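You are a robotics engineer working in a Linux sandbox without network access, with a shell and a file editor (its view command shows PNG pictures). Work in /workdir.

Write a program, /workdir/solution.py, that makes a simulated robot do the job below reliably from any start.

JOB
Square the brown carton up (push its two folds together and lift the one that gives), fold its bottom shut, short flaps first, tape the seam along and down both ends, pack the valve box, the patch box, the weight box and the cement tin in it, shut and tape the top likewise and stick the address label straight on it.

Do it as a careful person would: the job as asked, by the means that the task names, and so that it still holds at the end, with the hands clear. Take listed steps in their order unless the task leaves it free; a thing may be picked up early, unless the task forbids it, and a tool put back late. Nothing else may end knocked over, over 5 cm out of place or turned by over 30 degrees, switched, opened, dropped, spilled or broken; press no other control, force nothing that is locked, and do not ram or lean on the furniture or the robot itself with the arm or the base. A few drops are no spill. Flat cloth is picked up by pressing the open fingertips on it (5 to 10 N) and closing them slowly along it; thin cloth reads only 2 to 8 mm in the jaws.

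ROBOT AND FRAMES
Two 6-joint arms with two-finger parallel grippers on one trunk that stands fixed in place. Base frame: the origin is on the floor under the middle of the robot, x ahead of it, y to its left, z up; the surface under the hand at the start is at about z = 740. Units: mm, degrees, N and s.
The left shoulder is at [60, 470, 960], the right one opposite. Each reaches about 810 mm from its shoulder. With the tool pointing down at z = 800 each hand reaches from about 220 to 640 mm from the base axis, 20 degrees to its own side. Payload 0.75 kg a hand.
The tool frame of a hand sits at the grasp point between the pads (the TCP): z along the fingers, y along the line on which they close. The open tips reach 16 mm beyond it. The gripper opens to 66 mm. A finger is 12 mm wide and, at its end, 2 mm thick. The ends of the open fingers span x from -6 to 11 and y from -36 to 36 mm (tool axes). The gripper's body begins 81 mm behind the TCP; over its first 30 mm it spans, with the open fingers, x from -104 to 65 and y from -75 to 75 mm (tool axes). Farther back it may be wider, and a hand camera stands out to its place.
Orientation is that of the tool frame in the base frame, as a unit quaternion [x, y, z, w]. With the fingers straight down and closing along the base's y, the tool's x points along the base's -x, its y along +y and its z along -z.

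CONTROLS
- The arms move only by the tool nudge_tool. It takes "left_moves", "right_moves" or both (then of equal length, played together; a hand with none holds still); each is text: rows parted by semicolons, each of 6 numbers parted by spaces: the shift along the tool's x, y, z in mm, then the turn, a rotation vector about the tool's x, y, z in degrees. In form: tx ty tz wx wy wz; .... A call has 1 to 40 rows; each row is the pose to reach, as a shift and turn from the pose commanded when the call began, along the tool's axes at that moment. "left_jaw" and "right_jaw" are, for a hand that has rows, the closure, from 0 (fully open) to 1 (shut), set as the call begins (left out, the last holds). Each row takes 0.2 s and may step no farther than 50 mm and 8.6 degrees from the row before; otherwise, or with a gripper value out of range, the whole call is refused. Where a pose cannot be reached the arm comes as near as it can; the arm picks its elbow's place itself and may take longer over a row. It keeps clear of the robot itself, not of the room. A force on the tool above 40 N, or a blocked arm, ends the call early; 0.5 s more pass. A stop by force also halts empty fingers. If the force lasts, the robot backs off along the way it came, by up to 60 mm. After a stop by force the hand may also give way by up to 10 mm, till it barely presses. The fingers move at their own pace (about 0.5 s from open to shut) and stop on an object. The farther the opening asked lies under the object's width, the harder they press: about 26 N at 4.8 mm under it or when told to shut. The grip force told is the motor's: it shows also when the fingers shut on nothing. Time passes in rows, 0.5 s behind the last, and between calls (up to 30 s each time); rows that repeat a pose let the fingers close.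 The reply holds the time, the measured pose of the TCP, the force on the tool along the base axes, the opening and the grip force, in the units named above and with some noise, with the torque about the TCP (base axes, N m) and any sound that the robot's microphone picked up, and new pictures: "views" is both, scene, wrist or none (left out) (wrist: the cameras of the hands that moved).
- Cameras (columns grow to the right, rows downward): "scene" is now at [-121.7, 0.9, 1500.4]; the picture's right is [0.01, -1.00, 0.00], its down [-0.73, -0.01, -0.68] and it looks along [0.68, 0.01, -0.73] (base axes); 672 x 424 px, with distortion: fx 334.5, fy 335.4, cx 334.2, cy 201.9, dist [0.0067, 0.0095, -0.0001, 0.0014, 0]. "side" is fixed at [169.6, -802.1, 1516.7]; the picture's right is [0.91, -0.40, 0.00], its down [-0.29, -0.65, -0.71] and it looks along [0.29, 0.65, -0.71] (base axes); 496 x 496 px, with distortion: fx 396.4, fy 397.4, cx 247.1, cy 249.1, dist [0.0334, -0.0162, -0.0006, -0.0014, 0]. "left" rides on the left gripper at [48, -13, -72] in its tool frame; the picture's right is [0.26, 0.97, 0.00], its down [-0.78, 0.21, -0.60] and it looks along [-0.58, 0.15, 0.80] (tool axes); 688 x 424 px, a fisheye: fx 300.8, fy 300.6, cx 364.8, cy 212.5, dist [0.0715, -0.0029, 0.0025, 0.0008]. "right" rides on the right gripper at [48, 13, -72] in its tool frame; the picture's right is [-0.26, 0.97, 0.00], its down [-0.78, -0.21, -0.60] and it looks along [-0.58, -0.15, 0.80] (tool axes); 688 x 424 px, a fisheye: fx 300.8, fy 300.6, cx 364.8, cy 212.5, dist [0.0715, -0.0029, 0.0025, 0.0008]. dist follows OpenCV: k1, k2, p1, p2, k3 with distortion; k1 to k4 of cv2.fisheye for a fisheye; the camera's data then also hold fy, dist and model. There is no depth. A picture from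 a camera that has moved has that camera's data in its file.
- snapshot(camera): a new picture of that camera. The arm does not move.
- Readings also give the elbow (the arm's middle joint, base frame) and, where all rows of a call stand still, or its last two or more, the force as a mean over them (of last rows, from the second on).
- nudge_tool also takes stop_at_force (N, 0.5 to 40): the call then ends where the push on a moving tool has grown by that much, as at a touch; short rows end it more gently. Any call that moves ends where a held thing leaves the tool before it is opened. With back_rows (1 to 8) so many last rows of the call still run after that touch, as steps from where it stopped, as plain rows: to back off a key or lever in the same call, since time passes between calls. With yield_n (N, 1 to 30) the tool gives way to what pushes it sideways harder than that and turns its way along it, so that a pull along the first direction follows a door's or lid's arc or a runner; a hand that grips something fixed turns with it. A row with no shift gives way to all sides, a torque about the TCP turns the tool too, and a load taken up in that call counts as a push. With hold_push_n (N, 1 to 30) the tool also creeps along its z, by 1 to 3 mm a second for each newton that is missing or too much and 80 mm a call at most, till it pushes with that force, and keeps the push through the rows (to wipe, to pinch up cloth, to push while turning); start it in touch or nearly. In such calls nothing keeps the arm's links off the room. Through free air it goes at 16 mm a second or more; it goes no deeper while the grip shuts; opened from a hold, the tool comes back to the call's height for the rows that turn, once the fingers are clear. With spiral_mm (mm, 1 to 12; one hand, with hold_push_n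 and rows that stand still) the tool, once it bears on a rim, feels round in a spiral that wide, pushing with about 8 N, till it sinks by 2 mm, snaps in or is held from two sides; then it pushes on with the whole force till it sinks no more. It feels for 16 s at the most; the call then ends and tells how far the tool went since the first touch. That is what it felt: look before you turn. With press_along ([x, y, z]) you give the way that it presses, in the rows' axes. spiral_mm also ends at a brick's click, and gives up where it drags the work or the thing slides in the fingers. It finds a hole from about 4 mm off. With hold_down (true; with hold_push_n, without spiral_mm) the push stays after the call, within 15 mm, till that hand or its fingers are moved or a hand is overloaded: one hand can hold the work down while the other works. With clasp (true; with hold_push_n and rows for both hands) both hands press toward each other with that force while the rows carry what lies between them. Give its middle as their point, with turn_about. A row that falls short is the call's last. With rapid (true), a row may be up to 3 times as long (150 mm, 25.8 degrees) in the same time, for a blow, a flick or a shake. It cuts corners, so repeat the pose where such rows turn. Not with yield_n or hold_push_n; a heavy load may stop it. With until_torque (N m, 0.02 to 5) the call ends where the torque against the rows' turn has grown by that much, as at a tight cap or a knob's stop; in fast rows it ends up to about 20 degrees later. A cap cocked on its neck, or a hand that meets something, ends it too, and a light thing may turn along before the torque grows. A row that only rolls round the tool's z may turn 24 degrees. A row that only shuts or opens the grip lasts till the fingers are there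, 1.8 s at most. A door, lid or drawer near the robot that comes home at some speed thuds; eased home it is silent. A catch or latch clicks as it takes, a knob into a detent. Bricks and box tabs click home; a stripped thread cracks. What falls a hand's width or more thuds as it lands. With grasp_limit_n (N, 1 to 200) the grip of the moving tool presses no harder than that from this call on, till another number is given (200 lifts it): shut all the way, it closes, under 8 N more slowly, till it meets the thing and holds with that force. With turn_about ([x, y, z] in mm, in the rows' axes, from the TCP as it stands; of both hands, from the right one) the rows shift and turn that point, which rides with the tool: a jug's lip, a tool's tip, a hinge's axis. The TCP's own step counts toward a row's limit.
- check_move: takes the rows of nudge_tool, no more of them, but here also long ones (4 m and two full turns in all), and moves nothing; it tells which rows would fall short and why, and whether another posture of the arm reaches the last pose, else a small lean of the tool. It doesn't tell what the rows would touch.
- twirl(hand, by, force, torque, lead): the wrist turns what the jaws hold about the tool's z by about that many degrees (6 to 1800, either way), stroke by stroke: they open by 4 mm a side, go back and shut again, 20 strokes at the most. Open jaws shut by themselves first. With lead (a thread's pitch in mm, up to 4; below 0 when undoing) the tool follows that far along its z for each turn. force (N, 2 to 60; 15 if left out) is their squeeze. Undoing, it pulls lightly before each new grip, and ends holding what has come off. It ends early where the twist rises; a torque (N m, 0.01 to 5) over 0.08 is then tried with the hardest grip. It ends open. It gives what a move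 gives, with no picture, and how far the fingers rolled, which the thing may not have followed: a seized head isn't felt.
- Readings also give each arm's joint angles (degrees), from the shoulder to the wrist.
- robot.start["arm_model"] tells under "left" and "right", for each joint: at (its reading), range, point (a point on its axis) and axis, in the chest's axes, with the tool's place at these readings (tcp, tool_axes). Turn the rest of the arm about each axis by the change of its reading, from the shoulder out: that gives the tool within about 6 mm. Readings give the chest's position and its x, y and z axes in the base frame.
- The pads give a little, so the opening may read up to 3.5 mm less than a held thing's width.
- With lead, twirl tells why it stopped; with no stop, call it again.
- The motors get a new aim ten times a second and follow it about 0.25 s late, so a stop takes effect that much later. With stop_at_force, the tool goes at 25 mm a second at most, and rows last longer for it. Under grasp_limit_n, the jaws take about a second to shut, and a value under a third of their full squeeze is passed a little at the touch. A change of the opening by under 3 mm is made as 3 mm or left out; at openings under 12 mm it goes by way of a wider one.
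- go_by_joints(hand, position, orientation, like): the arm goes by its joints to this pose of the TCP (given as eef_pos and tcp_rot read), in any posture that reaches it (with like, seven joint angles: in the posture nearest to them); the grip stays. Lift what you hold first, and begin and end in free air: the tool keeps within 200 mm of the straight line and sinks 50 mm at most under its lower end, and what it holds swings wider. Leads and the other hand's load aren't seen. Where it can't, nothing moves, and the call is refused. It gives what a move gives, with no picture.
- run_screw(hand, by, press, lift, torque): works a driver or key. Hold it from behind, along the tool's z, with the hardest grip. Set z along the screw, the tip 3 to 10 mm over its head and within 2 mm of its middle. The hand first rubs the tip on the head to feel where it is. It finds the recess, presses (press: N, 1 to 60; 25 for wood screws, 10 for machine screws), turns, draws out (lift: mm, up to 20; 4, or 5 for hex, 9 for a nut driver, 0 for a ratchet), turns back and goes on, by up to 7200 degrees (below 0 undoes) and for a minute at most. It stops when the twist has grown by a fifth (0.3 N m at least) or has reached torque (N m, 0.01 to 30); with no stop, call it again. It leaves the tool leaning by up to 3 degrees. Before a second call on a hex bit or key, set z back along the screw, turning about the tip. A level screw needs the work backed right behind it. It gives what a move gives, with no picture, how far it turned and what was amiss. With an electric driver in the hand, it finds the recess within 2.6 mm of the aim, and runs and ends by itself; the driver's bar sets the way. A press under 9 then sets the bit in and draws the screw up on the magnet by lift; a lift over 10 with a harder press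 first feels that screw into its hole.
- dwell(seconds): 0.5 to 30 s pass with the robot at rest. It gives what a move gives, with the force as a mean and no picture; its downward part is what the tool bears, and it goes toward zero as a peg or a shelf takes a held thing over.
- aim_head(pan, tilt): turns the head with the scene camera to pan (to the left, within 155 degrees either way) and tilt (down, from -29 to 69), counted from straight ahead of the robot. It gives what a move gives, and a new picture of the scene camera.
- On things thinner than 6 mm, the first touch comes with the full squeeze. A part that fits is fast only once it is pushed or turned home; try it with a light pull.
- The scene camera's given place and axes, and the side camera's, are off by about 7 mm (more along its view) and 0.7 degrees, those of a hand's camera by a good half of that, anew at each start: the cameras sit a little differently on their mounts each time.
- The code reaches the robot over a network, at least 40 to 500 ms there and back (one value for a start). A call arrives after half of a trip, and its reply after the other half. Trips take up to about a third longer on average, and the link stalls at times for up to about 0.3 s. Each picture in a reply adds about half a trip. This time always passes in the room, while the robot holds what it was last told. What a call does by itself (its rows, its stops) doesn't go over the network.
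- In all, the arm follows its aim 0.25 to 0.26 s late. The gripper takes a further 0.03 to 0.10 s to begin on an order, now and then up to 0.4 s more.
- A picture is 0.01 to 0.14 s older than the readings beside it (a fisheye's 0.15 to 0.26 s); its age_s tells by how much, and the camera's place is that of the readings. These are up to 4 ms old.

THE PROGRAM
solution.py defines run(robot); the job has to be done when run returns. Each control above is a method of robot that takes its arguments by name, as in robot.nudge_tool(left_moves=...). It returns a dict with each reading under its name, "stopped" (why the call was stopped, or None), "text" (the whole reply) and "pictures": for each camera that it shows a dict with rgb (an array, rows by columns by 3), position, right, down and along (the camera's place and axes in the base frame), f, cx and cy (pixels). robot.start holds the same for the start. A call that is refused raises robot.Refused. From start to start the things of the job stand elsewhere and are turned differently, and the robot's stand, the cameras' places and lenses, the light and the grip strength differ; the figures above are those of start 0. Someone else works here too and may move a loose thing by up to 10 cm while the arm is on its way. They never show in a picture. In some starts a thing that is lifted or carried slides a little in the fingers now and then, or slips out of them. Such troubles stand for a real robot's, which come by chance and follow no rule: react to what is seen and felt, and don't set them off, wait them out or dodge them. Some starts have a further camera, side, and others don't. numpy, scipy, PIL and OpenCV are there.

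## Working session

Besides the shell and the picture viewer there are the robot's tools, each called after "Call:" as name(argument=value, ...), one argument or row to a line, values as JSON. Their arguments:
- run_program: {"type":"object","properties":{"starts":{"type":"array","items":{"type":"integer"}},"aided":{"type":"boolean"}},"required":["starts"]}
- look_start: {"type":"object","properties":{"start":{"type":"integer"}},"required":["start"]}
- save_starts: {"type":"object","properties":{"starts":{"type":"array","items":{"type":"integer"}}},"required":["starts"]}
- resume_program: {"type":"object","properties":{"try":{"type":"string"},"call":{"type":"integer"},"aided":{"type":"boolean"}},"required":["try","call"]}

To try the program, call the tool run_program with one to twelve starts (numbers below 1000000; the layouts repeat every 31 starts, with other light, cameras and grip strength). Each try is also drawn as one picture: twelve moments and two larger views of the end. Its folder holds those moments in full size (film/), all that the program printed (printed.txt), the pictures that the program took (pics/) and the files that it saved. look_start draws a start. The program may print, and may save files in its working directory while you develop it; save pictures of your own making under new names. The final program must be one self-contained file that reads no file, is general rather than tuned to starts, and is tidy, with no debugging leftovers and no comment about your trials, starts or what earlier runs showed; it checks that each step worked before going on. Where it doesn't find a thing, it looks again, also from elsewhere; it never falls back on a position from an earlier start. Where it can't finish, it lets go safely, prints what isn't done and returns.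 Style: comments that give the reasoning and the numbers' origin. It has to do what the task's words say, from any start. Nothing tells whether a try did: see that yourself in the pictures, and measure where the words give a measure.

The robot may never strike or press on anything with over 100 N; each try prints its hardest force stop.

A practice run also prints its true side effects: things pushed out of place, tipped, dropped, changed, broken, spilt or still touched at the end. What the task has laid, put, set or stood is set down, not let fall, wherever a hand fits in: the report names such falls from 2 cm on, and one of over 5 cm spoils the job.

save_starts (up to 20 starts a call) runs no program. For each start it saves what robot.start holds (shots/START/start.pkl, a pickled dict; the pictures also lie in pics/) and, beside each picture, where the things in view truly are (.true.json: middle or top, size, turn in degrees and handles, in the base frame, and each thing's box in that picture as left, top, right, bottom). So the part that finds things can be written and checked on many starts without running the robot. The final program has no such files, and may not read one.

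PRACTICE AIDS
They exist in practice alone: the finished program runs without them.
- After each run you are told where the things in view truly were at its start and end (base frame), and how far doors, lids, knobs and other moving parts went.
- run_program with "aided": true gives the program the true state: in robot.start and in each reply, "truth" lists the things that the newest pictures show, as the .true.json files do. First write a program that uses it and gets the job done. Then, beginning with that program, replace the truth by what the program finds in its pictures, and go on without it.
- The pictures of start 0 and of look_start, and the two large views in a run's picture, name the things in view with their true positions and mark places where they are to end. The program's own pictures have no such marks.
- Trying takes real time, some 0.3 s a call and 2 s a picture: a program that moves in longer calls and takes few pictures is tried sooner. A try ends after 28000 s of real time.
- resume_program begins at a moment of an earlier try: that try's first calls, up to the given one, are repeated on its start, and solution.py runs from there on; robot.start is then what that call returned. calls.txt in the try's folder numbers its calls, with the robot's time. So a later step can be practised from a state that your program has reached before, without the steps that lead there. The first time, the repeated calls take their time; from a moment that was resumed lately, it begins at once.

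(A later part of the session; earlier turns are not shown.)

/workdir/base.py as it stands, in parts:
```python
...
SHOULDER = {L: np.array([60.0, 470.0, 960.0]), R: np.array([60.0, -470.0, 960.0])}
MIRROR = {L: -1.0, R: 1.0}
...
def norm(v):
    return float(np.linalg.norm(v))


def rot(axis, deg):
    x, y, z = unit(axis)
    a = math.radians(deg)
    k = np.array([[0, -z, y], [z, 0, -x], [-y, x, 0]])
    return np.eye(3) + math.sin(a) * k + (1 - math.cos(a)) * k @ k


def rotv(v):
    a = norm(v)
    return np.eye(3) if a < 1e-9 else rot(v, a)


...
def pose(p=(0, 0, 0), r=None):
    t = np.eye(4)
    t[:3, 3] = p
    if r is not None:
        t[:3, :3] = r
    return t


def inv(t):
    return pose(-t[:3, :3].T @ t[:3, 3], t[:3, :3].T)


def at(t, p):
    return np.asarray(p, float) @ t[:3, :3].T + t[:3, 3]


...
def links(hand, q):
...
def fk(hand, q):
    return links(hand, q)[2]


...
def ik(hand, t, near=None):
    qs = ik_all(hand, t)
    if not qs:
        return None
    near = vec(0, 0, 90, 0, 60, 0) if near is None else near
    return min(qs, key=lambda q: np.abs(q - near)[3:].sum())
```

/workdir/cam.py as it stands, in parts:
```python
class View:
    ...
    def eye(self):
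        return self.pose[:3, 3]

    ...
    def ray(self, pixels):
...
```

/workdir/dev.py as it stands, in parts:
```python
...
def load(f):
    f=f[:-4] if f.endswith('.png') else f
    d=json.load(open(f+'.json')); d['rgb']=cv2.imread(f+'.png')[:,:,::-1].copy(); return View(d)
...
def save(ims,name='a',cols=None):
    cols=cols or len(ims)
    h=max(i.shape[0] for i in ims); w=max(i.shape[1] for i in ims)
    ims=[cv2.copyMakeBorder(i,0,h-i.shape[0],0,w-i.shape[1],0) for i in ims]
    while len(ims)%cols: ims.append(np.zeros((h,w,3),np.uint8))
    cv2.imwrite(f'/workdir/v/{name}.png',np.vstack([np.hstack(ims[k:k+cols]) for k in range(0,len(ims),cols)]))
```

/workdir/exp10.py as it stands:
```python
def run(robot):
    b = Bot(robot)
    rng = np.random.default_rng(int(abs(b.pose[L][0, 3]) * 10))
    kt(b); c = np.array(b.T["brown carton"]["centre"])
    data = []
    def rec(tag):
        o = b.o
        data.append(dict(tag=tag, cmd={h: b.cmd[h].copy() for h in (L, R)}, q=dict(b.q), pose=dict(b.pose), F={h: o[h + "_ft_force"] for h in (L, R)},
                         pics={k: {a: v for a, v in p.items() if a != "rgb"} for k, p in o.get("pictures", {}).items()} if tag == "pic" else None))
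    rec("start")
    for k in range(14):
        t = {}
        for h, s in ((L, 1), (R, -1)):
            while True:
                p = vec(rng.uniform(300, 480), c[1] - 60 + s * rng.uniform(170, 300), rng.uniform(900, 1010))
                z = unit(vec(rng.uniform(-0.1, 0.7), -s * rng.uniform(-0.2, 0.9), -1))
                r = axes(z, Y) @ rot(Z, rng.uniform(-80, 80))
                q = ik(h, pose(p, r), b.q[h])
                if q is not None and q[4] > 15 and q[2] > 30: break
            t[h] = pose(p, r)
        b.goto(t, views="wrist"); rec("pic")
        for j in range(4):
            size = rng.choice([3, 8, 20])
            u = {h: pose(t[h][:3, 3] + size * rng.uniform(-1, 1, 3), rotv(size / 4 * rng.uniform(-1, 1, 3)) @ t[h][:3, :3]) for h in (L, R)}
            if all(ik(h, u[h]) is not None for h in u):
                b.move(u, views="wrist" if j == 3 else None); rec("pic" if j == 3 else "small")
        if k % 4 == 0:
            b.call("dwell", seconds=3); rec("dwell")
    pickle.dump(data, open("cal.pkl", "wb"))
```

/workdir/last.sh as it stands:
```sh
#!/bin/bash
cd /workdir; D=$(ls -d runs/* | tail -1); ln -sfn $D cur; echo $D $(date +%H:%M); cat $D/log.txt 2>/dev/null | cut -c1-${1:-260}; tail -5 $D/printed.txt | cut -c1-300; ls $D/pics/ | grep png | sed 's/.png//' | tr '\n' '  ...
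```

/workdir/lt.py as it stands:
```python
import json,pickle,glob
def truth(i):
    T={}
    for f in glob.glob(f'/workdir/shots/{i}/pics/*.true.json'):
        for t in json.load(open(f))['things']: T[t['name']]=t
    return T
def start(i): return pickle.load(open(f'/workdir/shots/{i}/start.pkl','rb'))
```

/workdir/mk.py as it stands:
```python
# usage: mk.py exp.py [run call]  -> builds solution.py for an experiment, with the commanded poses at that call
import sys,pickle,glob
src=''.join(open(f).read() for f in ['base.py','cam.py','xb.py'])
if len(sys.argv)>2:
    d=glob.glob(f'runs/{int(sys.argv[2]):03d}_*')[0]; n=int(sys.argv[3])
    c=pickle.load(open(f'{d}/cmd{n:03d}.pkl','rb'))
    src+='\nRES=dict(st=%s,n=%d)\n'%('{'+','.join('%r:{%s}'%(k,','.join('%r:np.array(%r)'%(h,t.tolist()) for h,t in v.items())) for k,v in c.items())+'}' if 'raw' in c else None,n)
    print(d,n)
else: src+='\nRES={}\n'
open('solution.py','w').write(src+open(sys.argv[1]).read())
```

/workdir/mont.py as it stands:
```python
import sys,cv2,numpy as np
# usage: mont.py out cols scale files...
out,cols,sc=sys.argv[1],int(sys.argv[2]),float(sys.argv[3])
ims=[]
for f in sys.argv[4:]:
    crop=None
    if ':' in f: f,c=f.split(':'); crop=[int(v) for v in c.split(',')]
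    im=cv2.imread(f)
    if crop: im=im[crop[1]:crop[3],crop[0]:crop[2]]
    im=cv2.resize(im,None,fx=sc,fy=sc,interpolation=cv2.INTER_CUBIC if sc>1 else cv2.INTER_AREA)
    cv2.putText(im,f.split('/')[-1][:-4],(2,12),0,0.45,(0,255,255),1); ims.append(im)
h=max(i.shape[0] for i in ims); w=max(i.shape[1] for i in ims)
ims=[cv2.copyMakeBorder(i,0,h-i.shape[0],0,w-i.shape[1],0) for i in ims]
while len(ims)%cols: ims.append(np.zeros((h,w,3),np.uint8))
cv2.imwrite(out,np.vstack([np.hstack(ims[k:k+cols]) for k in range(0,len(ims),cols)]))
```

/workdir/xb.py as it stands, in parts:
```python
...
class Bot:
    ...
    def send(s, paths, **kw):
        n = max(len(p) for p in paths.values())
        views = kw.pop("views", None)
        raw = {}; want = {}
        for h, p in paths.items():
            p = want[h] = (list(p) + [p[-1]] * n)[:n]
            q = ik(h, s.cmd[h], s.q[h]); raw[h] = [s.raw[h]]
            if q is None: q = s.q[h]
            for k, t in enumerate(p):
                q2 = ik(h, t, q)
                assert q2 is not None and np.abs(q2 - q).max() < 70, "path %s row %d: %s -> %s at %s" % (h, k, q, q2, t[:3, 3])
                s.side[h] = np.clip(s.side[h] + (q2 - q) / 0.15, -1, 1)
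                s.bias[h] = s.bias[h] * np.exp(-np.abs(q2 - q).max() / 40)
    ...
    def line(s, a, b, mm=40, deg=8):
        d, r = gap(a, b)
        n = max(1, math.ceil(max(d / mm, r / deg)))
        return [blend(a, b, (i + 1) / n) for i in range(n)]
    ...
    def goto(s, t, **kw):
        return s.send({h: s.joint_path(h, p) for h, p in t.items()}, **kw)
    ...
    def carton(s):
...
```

```bash
cd /workdir && ./last.sh 170
```

```text
runs/036_start8 19:31
    #129  K [468.  -67.5 876.2] l [ 2.5  9.7 -0. ] h [ -0.   0. -10.] th 88 lb=65 rb=59 fb=0 kb=0 lt=0 rt=0
    #132 dragged K [411.  -90.  876.2] l [-1.1  9.9  0. ] h [  0.   0. -10.] th 88 lb=108 rb=102 fb=-2 kb=0 lt=0 rt=0
    #134  K [411.2 -89.  876.2] l [-1.1  9.9  0. ] h [ -0.  -0. -10.] th 88 lb=65 rb=60 fb=-1 kb=0 lt=0 rt=0
#139 down r at [ 496.5 -141.7  944.8] err [-0.3  0.4  7. ] [ 0.6 -0.5  0.2] F [1.5, 2.8, 10.2] w 40.3 0.0
    #140  K [414.6 -88.2 876.6] l [-1.1  9.9 -0. ] h [  0.  -0. -10.] th 88 lb=105 rb=87 fb=-1 kb=0 lt=0 ft=0
#141 narrow r at [ 497.7 -141.5  942.1] err [1.3 0.6 6.2] [ 0.7 -0.4  0.1] F [1.4, 0.8, 7.6] w 13.9 1.3
    #142  K [409.8 -88.2 876.2] l [-0.7 10.   0. ] h [  0.   0. -10.] th 90 lb=105 rb=88 fb=-1 kb=1 lt=0 kt=1
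#143 tilt r at [ 483.2 -137.4  945.7] err [-3.9  5.7  4.3] [0.5 0.  0.8] F [6.8, 12.7, -0.3] w 13.5 4.6
    #144  K [406.1 -88.5 876.2] l [-0.5 10.   0. ] h [  0.   0. -10.] th 92 lb=105 rb=87 fb=-1 kb=33 lt=0 kt=0
#146 pinch r at [ 480.7 -138.   943.6] err [-5.7  5.2  0.4] [-0.   0.2  1. ] F [8.6, 13.8, 0.1] w 5.0 4.3
    #147  K [406.6 -88.8 876.8] l [-0.5 10.  -0. ] h [  0.  -0. -10.] th 91 lb=105 rb=87 fb=-1 kb=39 lt=0 kt=0
#148 take l at [446.   -2.1 994.5] err [ 5.3  2.2 18. ] [-1.6 -1.   0.9] F [15.4, -9.4, 6.3] w 0.0 17.1
    #149  K [411.3 -87.9 877.1] l [-0.1 10.  -0.1] h [  0.   -0.1 -10. ] th 90 lb=87 rb=88 fb=-1 kb=46 rt=0 kt=0
#152 away r at [ 488.4 -243.2  955.8] err [ 0.1  0.4 -0.4] [0.1 0.1 0.2] F [10.4, 9.5, -2.9] w 21.8 0.8
    #153  K [ 414.1 -176.   879.8] l [ 0. 10. -0.] h [  0.4  -0.  -10. ] th 90 lb=83 rb=86 fb=-1 kb=25 rt=0 kt=0
#154 shut l at [425.7  -5.3 928. ] err [-1.1 -0.3  0.3] [-0.  -0.  -0.3] F [1.0, -0.9, 4.1] w 0.0 17.0
    #155  K [ 413.9 -176.   880. ] l [ 0. 10.  0.] h [  0.4  -0.  -10. ] th 90 lb=83 rb=86 kb=25 lt=0 rt=0 kt=0
    #159  K [ 381.4 -158.   914.4] l [ 1.7 -5.6 -8.1] h [-3.1  7.5 -5.8] th 93 lb=64 rb=59 fb=-1 kb=-22 rt=0 ft=5 kt=0
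#160 near r at [ 352.3 -202.3 1007.5] err [ 1.  -4.8 10.3] [ 0.4 -0.6  0.2] F [-22.3, -26.0, 13.7] w 3.3 21.9
    #161  K [ 423.5 -152.9  913.3] l [ 1.9 -5.7 -8. ] h [-4.7  6.6 -5.8] th 100 lb=64 rb=60 fb=-13 kb=-33 rt=0 ft=5 kt=0
STOP stopped in row 6 (right hand): the force on the tool passed its limit at 40 N (the readings are from after the stop); the commanded pose is now the measured one
    ~~~~~~^^^^^^^^^^^^^^^^^^^^^^^^^^^^^^^^^^^^^^^^^^^^^^^^^^^^^^^^^^^^^^^^^^^^^^^^^^^^^^
  File "solution.py", line 284, in send
    assert "stop_at_force" in kw
           ^^^^^^^^^^^^^^^^^^^^^
AssertionError
161_scene 164_scene 167_scene 169_scene 176_scene 177_right 178_scene 180_scene 182_right 183_scene 185_scene 189_scene 191_scene 195_scene 197_scene 
```

```bash
cd /workdir && python3 -c "
import pickle
for n in (145,146,147,150,151,152):
    o,T=pickle.load(open('cur/obs%03d.pkl'%n,'rb')); print(n,o['t'],o['right_grip_width'],o['right_finger_force'],o['right_eef_pos'],o['right_ft_force'],o['left_eef_pos'],o['left_ft_force'])
"; python3 mont.py v/a.png 3 1.5 cur/pics/180_scene.png:200,60,520,320 cur/pics/183_scene.png:200,60,520,320 cur/pics/185_scene.png:200,60,520,320 cur/pics/189_scene.png:200,60,520,320 cur/pics/177_right.png:200,60,520,320 cur/pics/182_right.png:200,60,520,320
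```

```text
145 217.1 5.0 3.7 [481.1, -137.8, 943.8] [10.1, 14.8, -0.3] [386.5, -10.1, 922.4] [1.6, -4.1, 11.9]
146 218.5 5.0 4.3 [480.7, -138.0, 943.6] [8.6, 13.8, 0.1] [386.4, -10.2, 922.4] [0.8, -4.5, 11.8]
147 218.5 5.0 4.3 [480.7, -138.0, 943.6] [8.6, 13.8, 0.1] [386.4, -10.2, 922.4] [0.8, -4.5, 11.8]
150 224.3 21.4 0.2 [483.4, -143.0, 945.8] [3.6, 3.8, -3.9] [443.1, -3.7, 993.9] [11.0, -7.3, 4.5]
151 225.6 21.8 0.8 [475.5, -150.0, 949.3] [8.9, 14.7, -4.6] [439.5, -6.4, 993.9] [8.7, -9.2, 5.2]
152 227.6 21.8 0.8 [488.4, -243.2, 955.8] [10.4, 9.5, -2.9] [438.6, -6.1, 992.0] [2.4, -3.3, 1.7]
```

View /workdir/v/a.png

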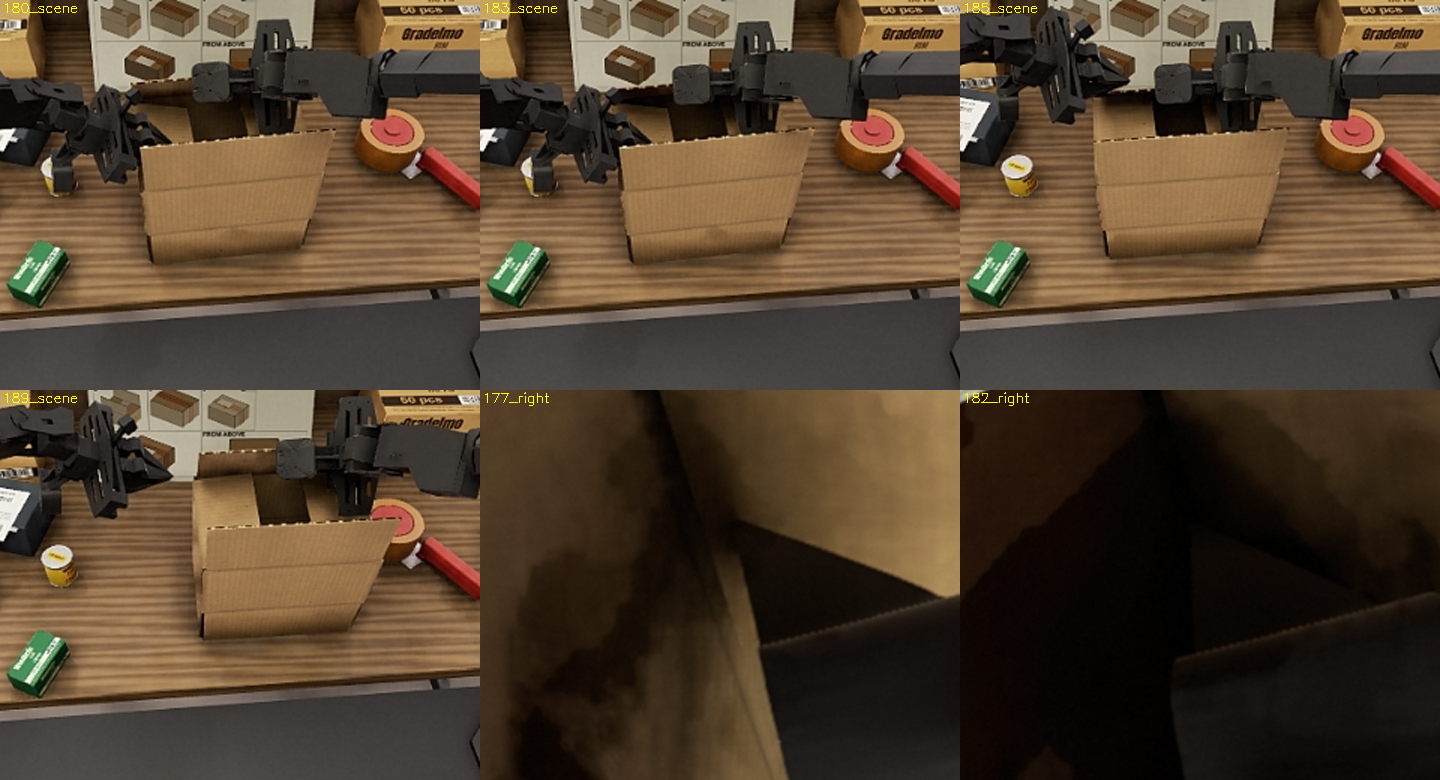

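```bash
cd /workdir
cat > an3.py <<'E'
exec(open('/workdir/dev.py').read())
from scipy.sparse import lil_matrix
np.set_printoptions(precision=2,suppress=True,linewidth=200)
run=sys.argv[1]
D=[d for d in pickle.load(open(f'runs/{run}/cal.pkl','rb'))]
out={}
sift=cv2.SIFT_create(1500,contrastThreshold=0.02)
for h in (L,R):
    fs=sorted(glob.glob(f'runs/{run}/pics/*_{h}.png'))[1:]
    idx=[i for i,d in enumerate(D) if d['tag']=='pic']; assert len(idx)==len(fs)
    V=[load(f) for f in fs]
    G=np.array([cv2.cvtColor(v.rgb,cv2.COLOR_RGB2GRAY) for v in V])
    mask=(np.percentile(G,80,axis=0)>75).astype(np.uint8); mask=cv2.erode(mask,np.ones((9,9),np.uint8))
    F=[sift.detectAndCompute(g,mask) for g in G]
    P=[np.array([k.pt for k in f[0]]) for f in F]
    M=[]
    for i in range(len(V)):
        for j in range(i):
            m=cv2.BFMatcher().knnMatch(F[i][1],F[j][1],k=2)
            m=[a for a,b in m if a.distance<0.7*b.distance]
            if len(m)<8: continue
            a=P[i][[k.queryIdx for k in m]]; b=P[j][[k.trainIdx for k in m]]
            ra=V[i].ray(a)@V[i].pose[:3,:3]; rb=V[j].ray(b)@V[j].pose[:3,:3]
            M.append((i,j,ra,rb))
    side=[]
    for i in idx:
        s=np.zeros(6)
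        for k in range(1,i+1): s=np.clip(s+(D[k]['q'][h]-D[k-1]['q'][h])/0.3,-1,1)
        side.append(s)
    out[h]=dict(M=M,cam=[v.pose for v in V],q=[D[i]['q'][h] for i in idx],side=side,tcp=[D[i]['pose'][h] for i in idx],fs=fs)
    print(h,len(V),len(M),sum(len(m[2]) for m in M))
pickle.dump(out,open(f'/tmp/match_{run}.pkl','wb'))
E
python3 an3.py 033_start8; python3 an3.py 033_start15; python3 mont.py v/a.png 4 0.5 $(ls runs/033_start8/pics/*_left.png | sed -n '2p;6p;10p;14p') $(ls runs/033_start8/pics/*_right.png | sed -n '2p;6p;10p;14p')
```

```text
left 28 378 45054
right 28 378 42872
left 28 378 40746
right 28 378 36823
```

View /workdir/v/a.png

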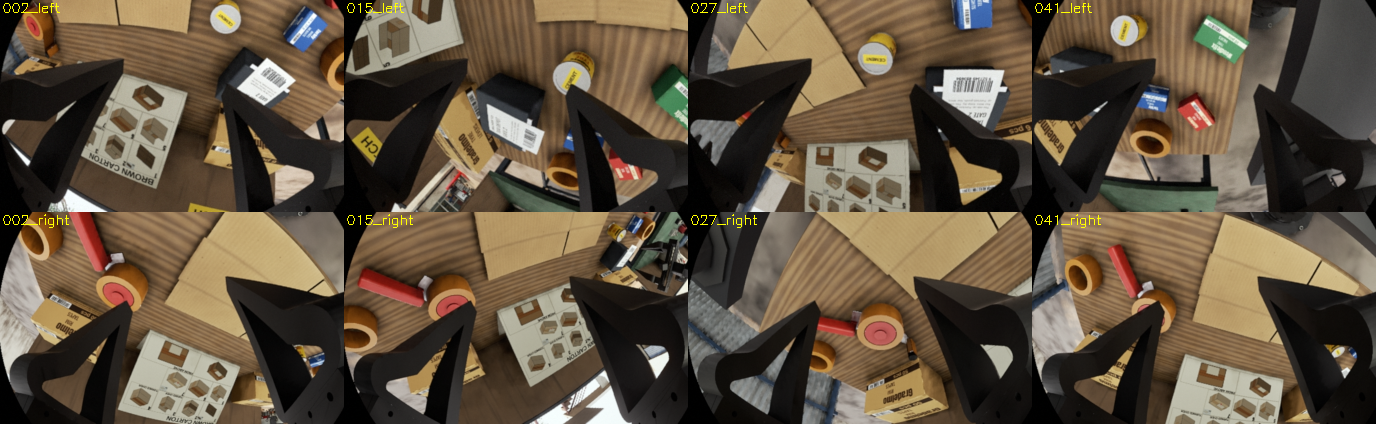

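```bash
cd /workdir && cat > an4.py <<'E'
exec(open('/workdir/dev.py').read())
np.set_printoptions(precision=2,suppress=True,linewidth=200)
def lever(h,q):
    e,w,t=links(h,q); s=SHOULDER[h]; m=MIRROR[h]
    r2=rot(Z,m*q[0]); r3=r2@rot(Y,q[1]+q[2]); r4=r3@rot(Z,m*q[3])
    ax=[m*Z,r2[:,1],r2[:,1],m*r3[:,2],r4[:,1],m*t[:3,2]]; pt=[s,s,e,w,w,w]
    ms=[((s+e)/2,1.0,1),((e+w)/2,1.0,2),(w+110*t[:3,2],1.0,5)]
    return np.array([sum(mm*np.cross(c-pt[j],-Z)@ax[j] for c,mm,k in ms if k>=j) for j in range(6)])/1000
rng=np.random.default_rng(0)
for run in sys.argv[1:]:
  O=pickle.load(open(f'/tmp/match_{run}.pkl','rb'))
  for h in (L,R):
    o=O[h]; I=[];J=[];A=[];B=[]
    for i,j,a,b in o['M']:
        k=(a[:,2]>0.3)&(b[:,2]>0.3)&(np.linalg.norm(a-b,axis=1)>0.01); a,b=a[k],b[k]
        if len(a)<20 or norm(o['cam'][i][:3,3]-o['cam'][j][:3,3])<30: continue
        E,m=cv2.findEssentialMat(a[:,:2]/a[:,2:],b[:,:2]/b[:,2:],np.eye(3),cv2.RANSAC,0.99,0.004)
        k=np.flatnonzero(m.ravel())
        if len(k)<15: continue
        k=rng.permutation(k)[:25]; I+=[i]*len(k);J+=[j]*len(k);A.append(a[k]);B.append(b[k])
    I,J,A,B=np.array(I),np.array(J),np.vstack(A),np.vstack(B)
    def epi(C):
        a=np.einsum('nij,nj->ni',C[I,:3,:3],A); b=np.einsum('nij,nj->ni',C[J,:3,:3],B); t=C[J,:3,3]-C[I,:3,3]
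        n1=np.cross(t,a); n2=np.cross(t,b)
        return 300*np.sum(n1*b,1)/np.sqrt(np.sum(n1*n1,1)+np.sum(n2*n2,1))
    Q=np.array(o['q']); G=np.array([lever(h,q) for q in Q]); S=np.array(o['side'])
    Mt=inv(o['tcp'][0])@o['cam'][0]
    print(run,h,len(I),'nominal px',np.median(np.abs(epi(np.array(o['cam'])))))
    def cams(p,use):
        dq=p[:6]*np.array([0,1,1,1,1,0])+use[0]*p[12:18]*G*np.array([1,1,1,20,20,1])+use[1]*p[18:24]*S+use[2]*p[24:30]*(Q-Q.mean(0))/100
        d=pose(p[6:9],rotv(p[9:12]))
        return np.array([t@inv(fk(h,q))@fk(h,q+e)@d@Mt for q,e,t in zip(Q,dq,o['tcp'])])
    p=np.zeros(30)
    for use in ((0,0,0),(1,0,0),(1,1,0),(1,1,1)):
        r=least_squares(lambda p:np.r_[epi(cams(p,use)),0.3*p],p,loss='soft_l1',f_scale=0.5,max_nfev=25); p=r.x
        print('  ',use,'px %.3f'%np.median(np.abs(r.fun[:-30])),'off',p[1:5],'mount',p[6:12],'\n        sag',p[13:17],'back',p[18:24],'scale',p[24:30])
        if use==(1,1,0): C=cams(p,use)
    r=least_squares(lambda x:np.r_[epi(np.array([pose(c[:3,3]+e[:3],rotv(e[3:])@c[:3,:3]) for c,e in zip(C,x.reshape(-1,6))])),0.2*x],np.zeros(6*len(C)),loss='soft_l1',f_scale=0.5,max_nfev=8)
    print('   free px %.3f'%np.median(np.abs(r.fun[:len(I)])),'std',r.x.reshape(-1,6).std(0))
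E
timeout 550 python3 an4.py 033_start8 033_start15
```

```text
033_start8 left 8488 nominal px 6.283177610593645
   (0, 0, 0) px 1.534 off [-1.55  0.5   0.19  0.49] mount [-3.56  3.81  0.51 -0.53 -0.02 -6.13] 
        sag [0. 0. 0. 0.] back [0. 0. 0. 0. 0. 0.] scale [0. 0. 0. 0. 0. 0.]
   (1, 0, 0) px 1.561 off [-1.46  0.42  0.26  0.38] mount [-3.85  3.82  0.93 -0.52  0.11 -6.2 ] 
        sag [-0.35 -2.08 -0.4   0.36] back [0. 0. 0. 0. 0. 0.] scale [0. 0. 0. 0. 0. 0.]
   (1, 1, 0) px 1.314 off [-1.34  0.85  0.94  0.29] mount [-3.05  5.5   2.67 -0.33  0.09 -6.59] 
        sag [ 0.35 -2.06 -0.4   0.18] back [-0.08 -0.05 -0.15 -0.49 -0.42 -0.38] scale [0. 0. 0. 0. 0. 0.]
   (1, 1, 1) px 1.255 off [-2.22 -2.77  0.9   0.63] mount [-2.42  5.83  4.06 -0.34  0.03 -6.58] 
        sag [ 4.76  0.67 -0.36 -0.01] back [-0.06 -0.06 -0.15 -0.46 -0.44 -0.34] scale [-0.3  -2.98  3.67 -0.4   1.11 -0.37]
   free px 0.237 std [1.22 0.71 0.59 0.48 0.36 0.44]
033_start8 right 7864 nominal px 6.748290718942313
   (0, 0, 0) px 2.358 off [-2.13  0.11  4.65  1.67] mount [-2.15  4.72  3.97  0.59  0.34 -1.04] 
        sag [0. 0. 0. 0.] back [0. 0. 0. 0. 0. 0.] scale [0. 0. 0. 0. 0. 0.]
   (1, 0, 0) px 2.280 off [0.67 0.38 4.66 2.17] mount [ 0.78  6.03  1.41  0.73  0.06 -1.14] 
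        sag [-1.43 -5.37  0.07 -0.05] back [0. 0. 0. 0. 0. 0.] scale [0. 0. 0. 0. 0. 0.]
   (1, 1, 0) px 2.145 off [ 0.95 -1.13  4.97  2.29] mount [-0.3   6.1   2.32  1.33  0.09 -0.97] 
        sag [-2.04 -2.46  0.19 -0.35] back [-0.31 -0.14 -0.27 -0.37 -0.36 -0.73] scale [0. 0. 0. 0. 0. 0.]
   (1, 1, 1) px 2.176 off [-0.8   4.17  4.16  1.72] mount [-4.78  4.83 -8.63  1.45  0.26 -0.62] 
        sag [-5.4  -5.16 -2.78 -0.43] back [-0.35 -0.11 -0.26 -0.42 -0.48 -0.79] scale [-1.52 -0.41 -7.6  -7.35 -2.09  0.09]
   free px 0.349 std [0.81 0.41 0.43 0.87 0.5  1.  ]
033_start15 left 8787 nominal px 2.597019310958435
   (0, 0, 0) px 1.129 off [ 2.01 -1.44 -2.36 -0.49] mount [ 4.32 -0.74 -1.68 -0.3  -0.35  1.64] 
        sag [0. 0. 0. 0.] back [0. 0. 0. 0. 0. 0.] scale [0. 0. 0. 0. 0. 0.]
   (1, 0, 0) px 1.130 off [-0.91  0.23 -2.4  -0.34] mount [ 4.71 -0.82 -5.05 -0.29 -0.39  1.56] 
        sag [ 0.39 -3.49 -0.44  0.02] back [0. 0. 0. 0. 0. 0.] scale [0. 0. 0. 0. 0. 0.]
   (1, 1, 0) px 1.102 off [-2.34  0.04 -2.47 -0.23] mount [ 4.04 -0.56 -5.67 -0.38 -0.37  1.56] 
        sag [ 0.35 -2.42 -0.71 -0.17] back [-0.06 -0.01 -0.05 -0.18 -0.16 -0.19] scale [0. 0. 0. 0. 0. 0.]
   (1, 1, 1) px 1.121 off [ 4.13 -5.37 -2.73 -0.86] mount [ 2.38  0.26 -6.26 -0.36 -0.37  1.81] 
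        sag [-3.22  5.81  0.29 -0.56] back [-0.07  0.   -0.07 -0.17 -0.2  -0.17] scale [-3.43  1.44 -0.47  3.31 -0.71 -0.17]
   free px 0.254 std [0.43 0.25 0.2  0.52 0.33 0.63]
033_start15 right 8262 nominal px 5.698369730024364
   (0, 0, 0) px 3.609 off [-0.37 -1.45  0.76  2.02] mount [ 19.22   0.39 -15.96   0.31  -1.1   -3.45] 
        sag [0. 0. 0. 0.] back [0. 0. 0. 0. 0. 0.] scale [0. 0. 0. 0. 0. 0.]
   (1, 0, 0) px 3.504 off [ 2.59 -7.02  0.22 -0.04] mount [10.96 -0.75  9.94  0.15 -0.45 -2.95] 
        sag [ 0.46 14.84  1.05  0.29] back [0. 0. 0. 0. 0. 0.] scale [0. 0. 0. 0. 0. 0.]
   (1, 1, 0) px 3.055 off [ 1.07 -4.75  0.54  0.06] mount [11.36  0.31  6.76  0.21 -0.49 -2.36] 
        sag [-0.2  11.74  0.54  0.07] back [-0.03 -0.15 -0.1  -0.6  -0.3  -0.37] scale [0. 0. 0. 0. 0. 0.]
   (1, 1, 1) px 2.947 off [-2.66 -0.02 -1.05  1.18] mount [ 6.69 -1.42 -0.01  0.05 -0.1  -2.15] 
        sag [ 3.23  3.57 -1.76  0.08] back [-0.12 -0.14 -0.08 -0.58 -0.36 -0.25] scale [ 1.47 -6.66 -3.46 -7.26 -0.92 -1.35]
   free px 0.386 std [0.23 0.35 0.23 0.94 0.73 1.32]
```

```bash
cd /workdir && python3 - <<'E'
s=open('an4.py').read()
a=s.index("    def cams(p,use)")
s=s[:a]+'''    base=[t@inv(fk(h,q)) for q,t in zip(Q,o['tcp'])]
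    def cams2(x):
        dq=x[12:].reshape(-1,3); d=pose(x[:3],rotv(np.r_[x[3:5],0]))
        return np.array([b@fk(h,q+np.r_[x[5]*s[0],x[6]+x[8]*g[1]+x[10]*s[1],x[7]+x[9]*g[2]+x[11]*s[2],e])@d@Mt for q,e,b,g,s in zip(Q,dq,base,G,S)])
    r=least_squares(lambda x:np.r_[epi(cams2(x)),0.3*x[:12],0.02*x[12:]],np.zeros(12+3*len(Q)),loss='soft_l1',f_scale=0.5,max_nfev=20)
    print(' px %.3f'%np.median(np.abs(r.fun[:len(I)])),r.x[:12]); dq=r.x[12:].reshape(-1,3)
    pickle.dump((Q,dq,S,G),open(f'/tmp/dq_{run}_{h}.pkl','wb'))
    for j in range(3):
        q=np.radians(Q[:,3+j]); line=''
        for name,cols in (('const',[]),('side',[S[:,3+j]]),('+grav',[S[:,3+j],G[:,3+j]*20]),('+lin',[S[:,3+j],q]),('+sin1',[S[:,3+j],np.sin(q),np.cos(q)]),('+sin2',[S[:,3+j],np.sin(2*q),np.cos(2*q)]),('+sin3',[S[:,3+j],np.sin(3*q),np.cos(3*q)])):
            A_=np.column_stack([np.ones(len(q))]+cols); c=np.linalg.lstsq(A_,dq[:,j],rcond=None)[0]
            line+=' %s %.2f'%(name,(A_@c-dq[:,j]).std())
            if name in('side',): line+=str(c)
        print('   j%d'%(4+j),line)
'''
open('an5.py','w').write(s)
E
timeout 550 python3 an5.py 033_start8 033_start15
```

```text
033_start8 left 8488 nominal px 6.283177610593645
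 px 0.270 [-0.45  0.57 -0.8   1.27  1.46 -0.24 -2.12 -7.21 -1.92 10.73 -0.15 -0.02]
   j4  const 1.76 side 1.76[-1.83 -0.06] +grav 1.46 +lin 1.69 +sin1 1.57 +sin2 1.36 +sin3 1.16
   j5  const 1.43 side 1.40[-0.64 -0.3 ] +grav 1.40 +lin 1.17 +sin1 1.13 +sin2 1.21 +sin3 1.34
   j6  const 1.40 side 1.35[ 7.65 -0.39] +grav 1.35 +lin 1.34 +sin1 1.01 +sin2 1.03 +sin3 1.24
033_start8 right 7864 nominal px 6.748290718942313
 px 0.311 [ 5.94  7.53 -1.28  0.29  1.82 -0.37  1.81 -4.3   3.24  4.63 -0.53 -0.4 ]
   j4  const 2.22 side 2.04[ 2.9  -0.87] +grav 1.66 +lin 1.52 +sin1 1.41 +sin2 1.40 +sin3 1.38
   j5  const 0.87 side 0.85[ 2.5  -0.18] +grav 0.85 +lin 0.85 +sin1 0.76 +sin2 0.76 +sin3 0.76
   j6  const 1.96 side 1.84[-0.05 -0.7 ] +grav 1.84 +lin 1.84 +sin1 1.83 +sin2 1.82 +sin3 1.74
033_start15 left 8787 nominal px 2.597019310958435
 px 0.250 [ 0.31 -0.04 -0.32 -0.22 -1.31 -0.08  0.67 -0.02  0.77  0.06 -0.08 -0.05]
   j4  const 0.73 side 0.71[-1.81 -0.19] +grav 0.66 +lin 0.66 +sin1 0.67 +sin2 0.67 +sin3 0.67
   j5  const 0.76 side 0.65[-0.17 -0.41] +grav 0.65 +lin 0.64 +sin1 0.64 +sin2 0.64 +sin3 0.64
   j6  const 0.94 side 0.87[-1.79 -0.35] +grav 0.87 +lin 0.81 +sin1 0.80 +sin2 0.76 +sin3 0.79
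033_start15 right 8262 nominal px 5.698369730024364
 px 0.332 [ 1.73  0.45  6.18  0.41 -1.44 -0.8   0.41 -7.29 -0.5  20.53 -0.15 -0.59]
   j4  const 2.78 side 2.32[-0.08 -1.59] +grav 1.89 +lin 1.62 +sin1 1.55 +sin2 1.53 +sin3 1.54
   j5  const 1.28 side 1.12[ 1.13 -0.68] +grav 1.06 +lin 1.09 +sin1 1.09 +sin2 1.09 +sin3 1.09
   j6  const 3.08 side 2.29[-3.4  -2.11] +grav 2.29 +lin 1.59 +sin1 1.64 +sin2 2.03 +sin3 2.27
```

```bash
cd /workdir && cat > an6.py <<'E'
exec(open('/workdir/dev.py').read())
ims=[]
for run in ('033_start8','033_start15'):
    for h in (L,R):
        Q,dq,S,G=pickle.load(open(f'/tmp/dq_{run}_{h}.pkl','rb'))
        T=[]
        for q in Q:
            e,w,t=links(h,q); m=MIRROR[h]; r3=rot(Z,m*q[0])@rot(Y,q[1]+q[2]); r4=r3@rot(Z,m*q[3])
            c=at(t,(-12,0,-100))-w; tq=np.cross(c,-Z)
            T.append([tq@(m*r3[:,2]),tq@r4[:,1],tq@(m*t[:3,2])])
        T=np.array(T)
        for j in range(3):
          for x in (T[:,j],Q[:,3+j]):
            im=np.full((190,230,3),255,np.uint8); y=dq[:,j]-dq[:,j].mean(); sc=np.abs(x).max()
            cv2.line(im,(115,0),(115,190),(200,200,200)); cv2.rectangle(im,(0,0),(229,189),(0,0,0))
            P=[(int(115+a/sc*108),int(95-b*15)) for a,b in zip(x,y)]
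            for k in range(0,len(P),2): cv2.line(im,P[k],P[k+1],(150,150,150))
            for p,s in zip(P,S[:,3+j]): cv2.circle(im,p,3,(0,0,255) if s>0 else (255,0,0),-1)
            cv2.putText(im,'%s %s j%d %.0f'%(run[4:],h,j+4,sc),(3,12),0,0.4,(0,0,0)); ims.append(im)
save(ims,'a',6)
E
python3 an6.py
```

```text
(no output)
```

View /workdir/v/a.png

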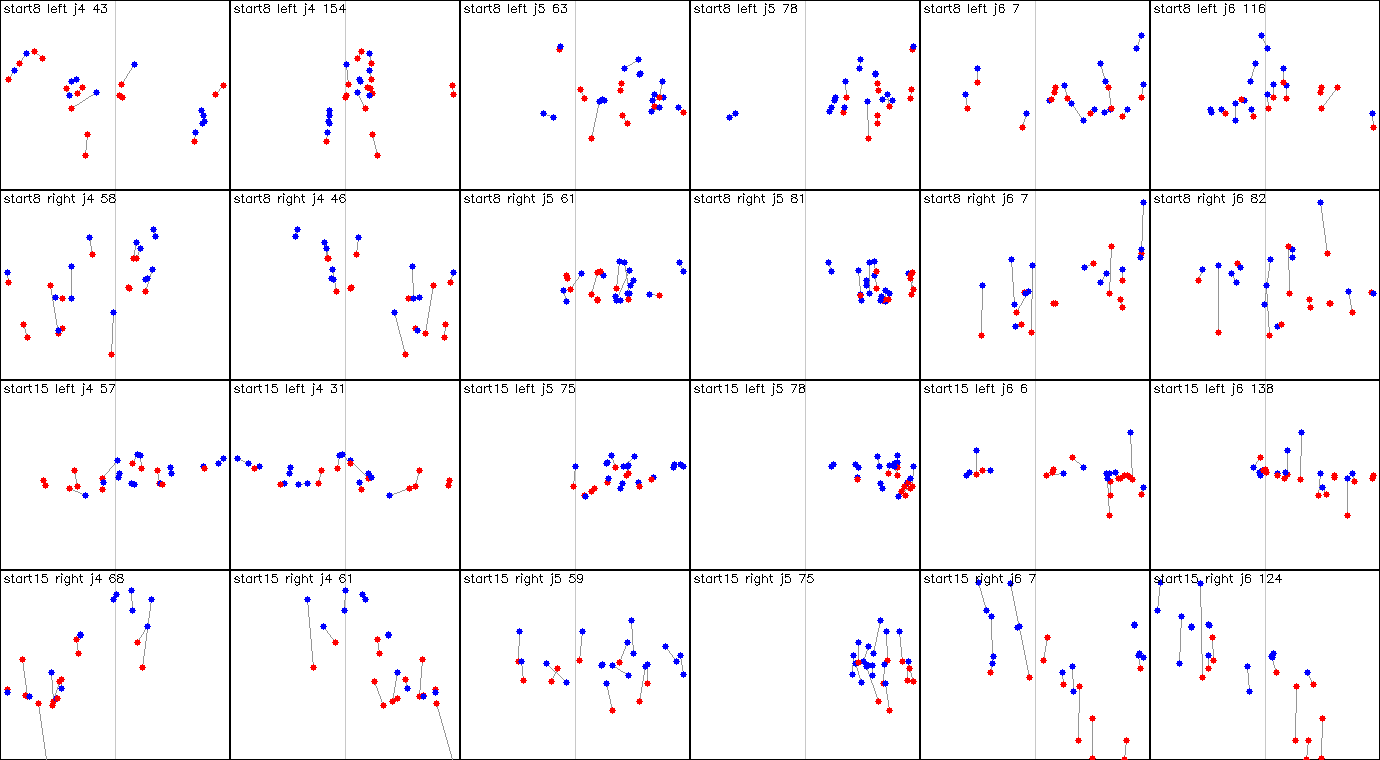

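```bash
cd /workdir && python3 - <<'E'
s=open('xb.py').read()
s=s.replace('''        views = kw.pop("views", None)
        raw = {}; want = {}''','''        views = kw.pop("views", None)
        if views: n += 3
        raw = {}; want = {}''')
open('xb.py','w').write(s)
s=open('exp10.py').read()
a=s.index("        for j in range(4):"); b=s.index("    pickle.dump")
s=s[:a]+'''        u = {h: fk(h, b.q[h] + 3 * b.side[h]) for h in (L, R)}
        if all(ik(h, u[h]) is not None for h in u):
            b.goto(u); rec("small"); b.goto(t, views="wrist"); rec("pic")
'''+s[b:]
s=s.replace("range(14)","range(16)")
open('exp10.py','w').write(s)
E
python3 mk.py exp10.py
```

```text
(no output)
```

Call:
run_program(
  starts=[8,15],
  aided=true,
)

```text
start 8: the program ran to its end; ended at 103 s after 51 calls; force stops 0; side effects: none; picture: runs/037_start8/film.png
truly, at the start (base frame, mm): brown carton middle [393.0, -13.0, 742.0], turned -90.0 degrees; valve box middle [305.0, 192.0, 761.0], turned -29.0 degrees; brown carton inside top [349.0, -13.0, 828.0], turned -90.0 degrees; patch box middle [346.0, 364.0, 756.0], turned -57.0 degrees; weight box middle [446.0, 322.0, 757.0], turned -13.0 degrees; cement tin middle [467.0, 173.0, 766.0], turned -117.0 degrees; address label middle [568.0, 277.0, 815.0], turned -107.0 degrees; brown carton left wall middle [394.0, 22.0, 749.0], turned to 2.0 degrees (shut 90.0, open 0.0); brown carton left bottom flap middle [304.0, 23.0, 749.0], turned to 0.0 degrees (shut 90.0, open 0.0); brown carton front bottom flap middle [300.0, -12.0, 742.0], turned to 0.0 degrees (shut 90.0, open 0.0); brown carton left top flap middle [484.0, 21.0, 749.0], turned to 0.0 degrees (shut 90.0, open 0.0); brown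 carton front top flap middle [487.0, -14.0, 742.0], turned to 0.0 degrees (shut 90.0, open 0.0); brown carton back wall middle [392.0, -183.0, 752.0], turned to 178.0 degrees (shut 90.0, open 0.0); brown carton back bottom flap middle [298.0, -182.0, 752.0], turned to 0.0 degrees (shut 90.0, open 0.0); spare tape roll middle [470.0, 450.0, 764.0], turned -90.0 degrees; brown carton back top flap middle [486.0, -184.0, 752.0], turned to 0.0 degrees (shut 90.0, open 0.0)
truly, at the end (base frame, mm): brown carton middle [393.0, -13.0, 742.0], turned -90.0 degrees; valve box middle [305.0, 192.0, 761.0], turned -29.0 degrees; brown carton inside top [349.0, -13.0, 828.0], turned -90.0 degrees; patch box middle [346.0, 364.0, 756.0], turned -57.0 degrees; weight box middle [446.0, 322.0, 757.0], turned -13.0 degrees; cement tin middle [467.0, 173.0, 766.0], turned -117.0 degrees; address label middle [568.0, 277.0, 815.0], turned -107.0 degrees; label feeder middle [593.0, 269.0, 777.0], turned -107.0 degrees; brown carton back bottom flap middle [298.0, -182.0, 752.0], turned to 0.0 degrees (shut 90.0, open 0.0); brown carton back wall middle [392.0, -183.0, 752.0], turned to 178.0 degrees (shut 90.0, open 0.0); brown carton left top flap middle [484.0, 21.0, 749.0], turned to 0.0 degrees (shut 90.0, open 0.0); brown carton left wall middle [394.0, 22.0, 749.0], turned to 2.0 degrees (shut 90.0, open 0.0); brown carton front top flap middle [487.0, -14.0, 742.0], turned to 0.0 degrees (shut 90.0, open 0.0); spare tape roll middle [470.0, 450.0, 764.0], turned -90.0 degrees; brown carton back top flap middle [486.0, -184.0, 752.0], turned to 0.0 degrees (shut 90.0, open 0.0); brown carton left bottom flap middle [304.0, 23.0, 749.0], turned to 0.0 degrees (shut 90.0,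 open 0.0)
truly, parts that move: brown carton left wall turns from 90 (shut) to 0 (open) degrees: 2 at the start, 2 to 2 on the way, 2 at the end; brown carton left bottom flap turns from 90 (shut) to 0 (open) degrees: 0 at the start, 0 to 0 on the way, 0 at the end; brown carton front bottom flap turns from 90 (shut) to 0 (open) degrees: 0 at the start, 0 to 0 on the way, 0 at the end; brown carton left top flap turns from 90 (shut) to 0 (open) degrees: 0 at the start, 0 to 0 on the way, 0 at the end; brown carton front top flap turns from 90 (shut) to 0 (open) degrees: 0 at the start, 0 to 0 on the way, 0 at the end; brown carton back wall turns from 90 (shut) to 0 (open) degrees: 178 at the start, 178 to 178 on the way, 178 at the end; brown carton back bottom flap turns from 90 (shut) to 0 (open) degrees: 0 at the start, 0 to 0 on the way, 0 at the end; brown carton back top flap turns from 90 (shut) to 0 (open) degrees: 0 at the start, 0 to 0 on the way, 0 at the end

start 15: the program ran to its end; ended at 107 s after 51 calls; force stops 0; side effects: none; picture: runs/037_start15/film.png
truly, at the start (base frame, mm): brown carton middle [440.0, -165.0, 742.0], turned -90.0 degrees; valve box middle [332.0, 98.0, 761.0], turned 149.0 degrees; brown carton inside top [395.0, -165.0, 828.0], turned -90.0 degrees; patch box middle [349.0, 224.0, 756.0], turned -69.0 degrees; weight box middle [436.0, 134.0, 757.0], turned 83.0 degrees; cement tin middle [445.0, 50.0, 766.0], turned -90.0 degrees; address label middle [555.0, 80.0, 815.0], turned -90.0 degrees; brown carton left bottom flap middle [350.0, -130.0, 749.0], turned to 0.0 degrees (shut 90.0, open 0.0); brown carton front bottom flap middle [346.0, -165.0, 742.0], turned to 0.0 degrees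 (shut 90.0, open 0.0); brown carton left wall middle [440.0, -130.0, 749.0], turned to 2.0 degrees (shut 90.0, open 0.0); brown carton back bottom flap middle [346.0, -335.0, 752.0], turned to 0.0 degrees (shut 90.0, open 0.0); spare tape roll middle [470.0, 300.0, 764.0], turned -90.0 degrees; brown carton left top flap middle [530.0, -130.0, 749.0], turned to 0.0 degrees (shut 90.0, open 0.0); brown carton front top flap middle [534.0, -165.0, 742.0], turned to 0.0 degrees (shut 90.0, open 0.0); label feeder middle [581.0, 80.0, 777.0], turned -90.0 degrees; brown carton back wall middle [440.0, -335.0, 752.0], turned to 178.0 degrees (shut 90.0, open 0.0)
truly, at the end (base frame, mm): brown carton middle [440.0, -165.0, 742.0], turned -90.0 degrees; valve box middle [332.0, 98.0, 761.0], turned 149.0 degrees; brown carton inside top [395.0, -165.0, 828.0], turned -90.0 degrees; patch box middle [349.0, 224.0, 756.0], turned -69.0 degrees; weight box middle [436.0, 134.0, 757.0], turned 83.0 degrees; cement tin middle [445.0, 50.0, 766.0], turned -90.0 degrees; address label middle [555.0, 80.0, 815.0], turned -90.0 degrees; brown carton right wall middle [440.0, -370.0, 745.0], turned to 2.0 degrees (shut 90.0, open 0.0); red tape gun middle [463.0, -573.0, 769.0], turned 5.0 degrees; brown carton back wall middle [440.0, -335.0, 752.0], turned to 178.0 degrees (shut 90.0, open 0.0); brown carton right bottom flap middle [350.0, -370.0, 745.0], turned to -0.0 degrees (shut 90.0, open 0.0); brown carton right top flap middle [530.0, -370.0, 745.0], turned to -0.0 degrees (shut 90.0, open 0.0); brown carton back bottom flap middle [346.0, -335.0, 752.0], turned to 0.0 degrees (shut 90.0, open 0.0); brown carton back top flap middle [534.0, -335.0, 752.0], turned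 to 0.0 degrees (shut 90.0, open 0.0); brown carton left bottom flap middle [350.0, -130.0, 749.0], turned to 0.0 degrees (shut 90.0, open 0.0); brown carton left wall middle [440.0, -130.0, 749.0], turned to 2.0 degrees (shut 90.0, open 0.0)
truly, parts that move: brown carton left bottom flap turns from 90 (shut) to 0 (open) degrees: 0 at the start, 0 to 0 on the way, 0 at the end; brown carton front bottom flap turns from 90 (shut) to 0 (open) degrees: 0 at the start, 0 to 0 on the way, 0 at the end; brown carton left wall turns from 90 (shut) to 0 (open) degrees: 2 at the start, 2 to 2 on the way, 2 at the end; brown carton back bottom flap turns from 90 (shut) to 0 (open) degrees: 0 at the start, 0 to 0 on the way, 0 at the end; brown carton left top flap turns from 90 (shut) to 0 (open) degrees: 0 at the start, 0 to 0 on the way, 0 at the end; brown carton front top flap turns from 90 (shut) to 0 (open) degrees: 0 at the start, 0 to 0 on the way, 0 at the end; brown carton back wall turns from 90 (shut) to 0 (open) degrees: 178 at the start, 178 to 178 on the way, 178 at the end; brown carton right bottom flap turns from 90 (shut) to 0 (open) degrees: -0 at the start, -0 to -0 on the way, -0 at the end
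```

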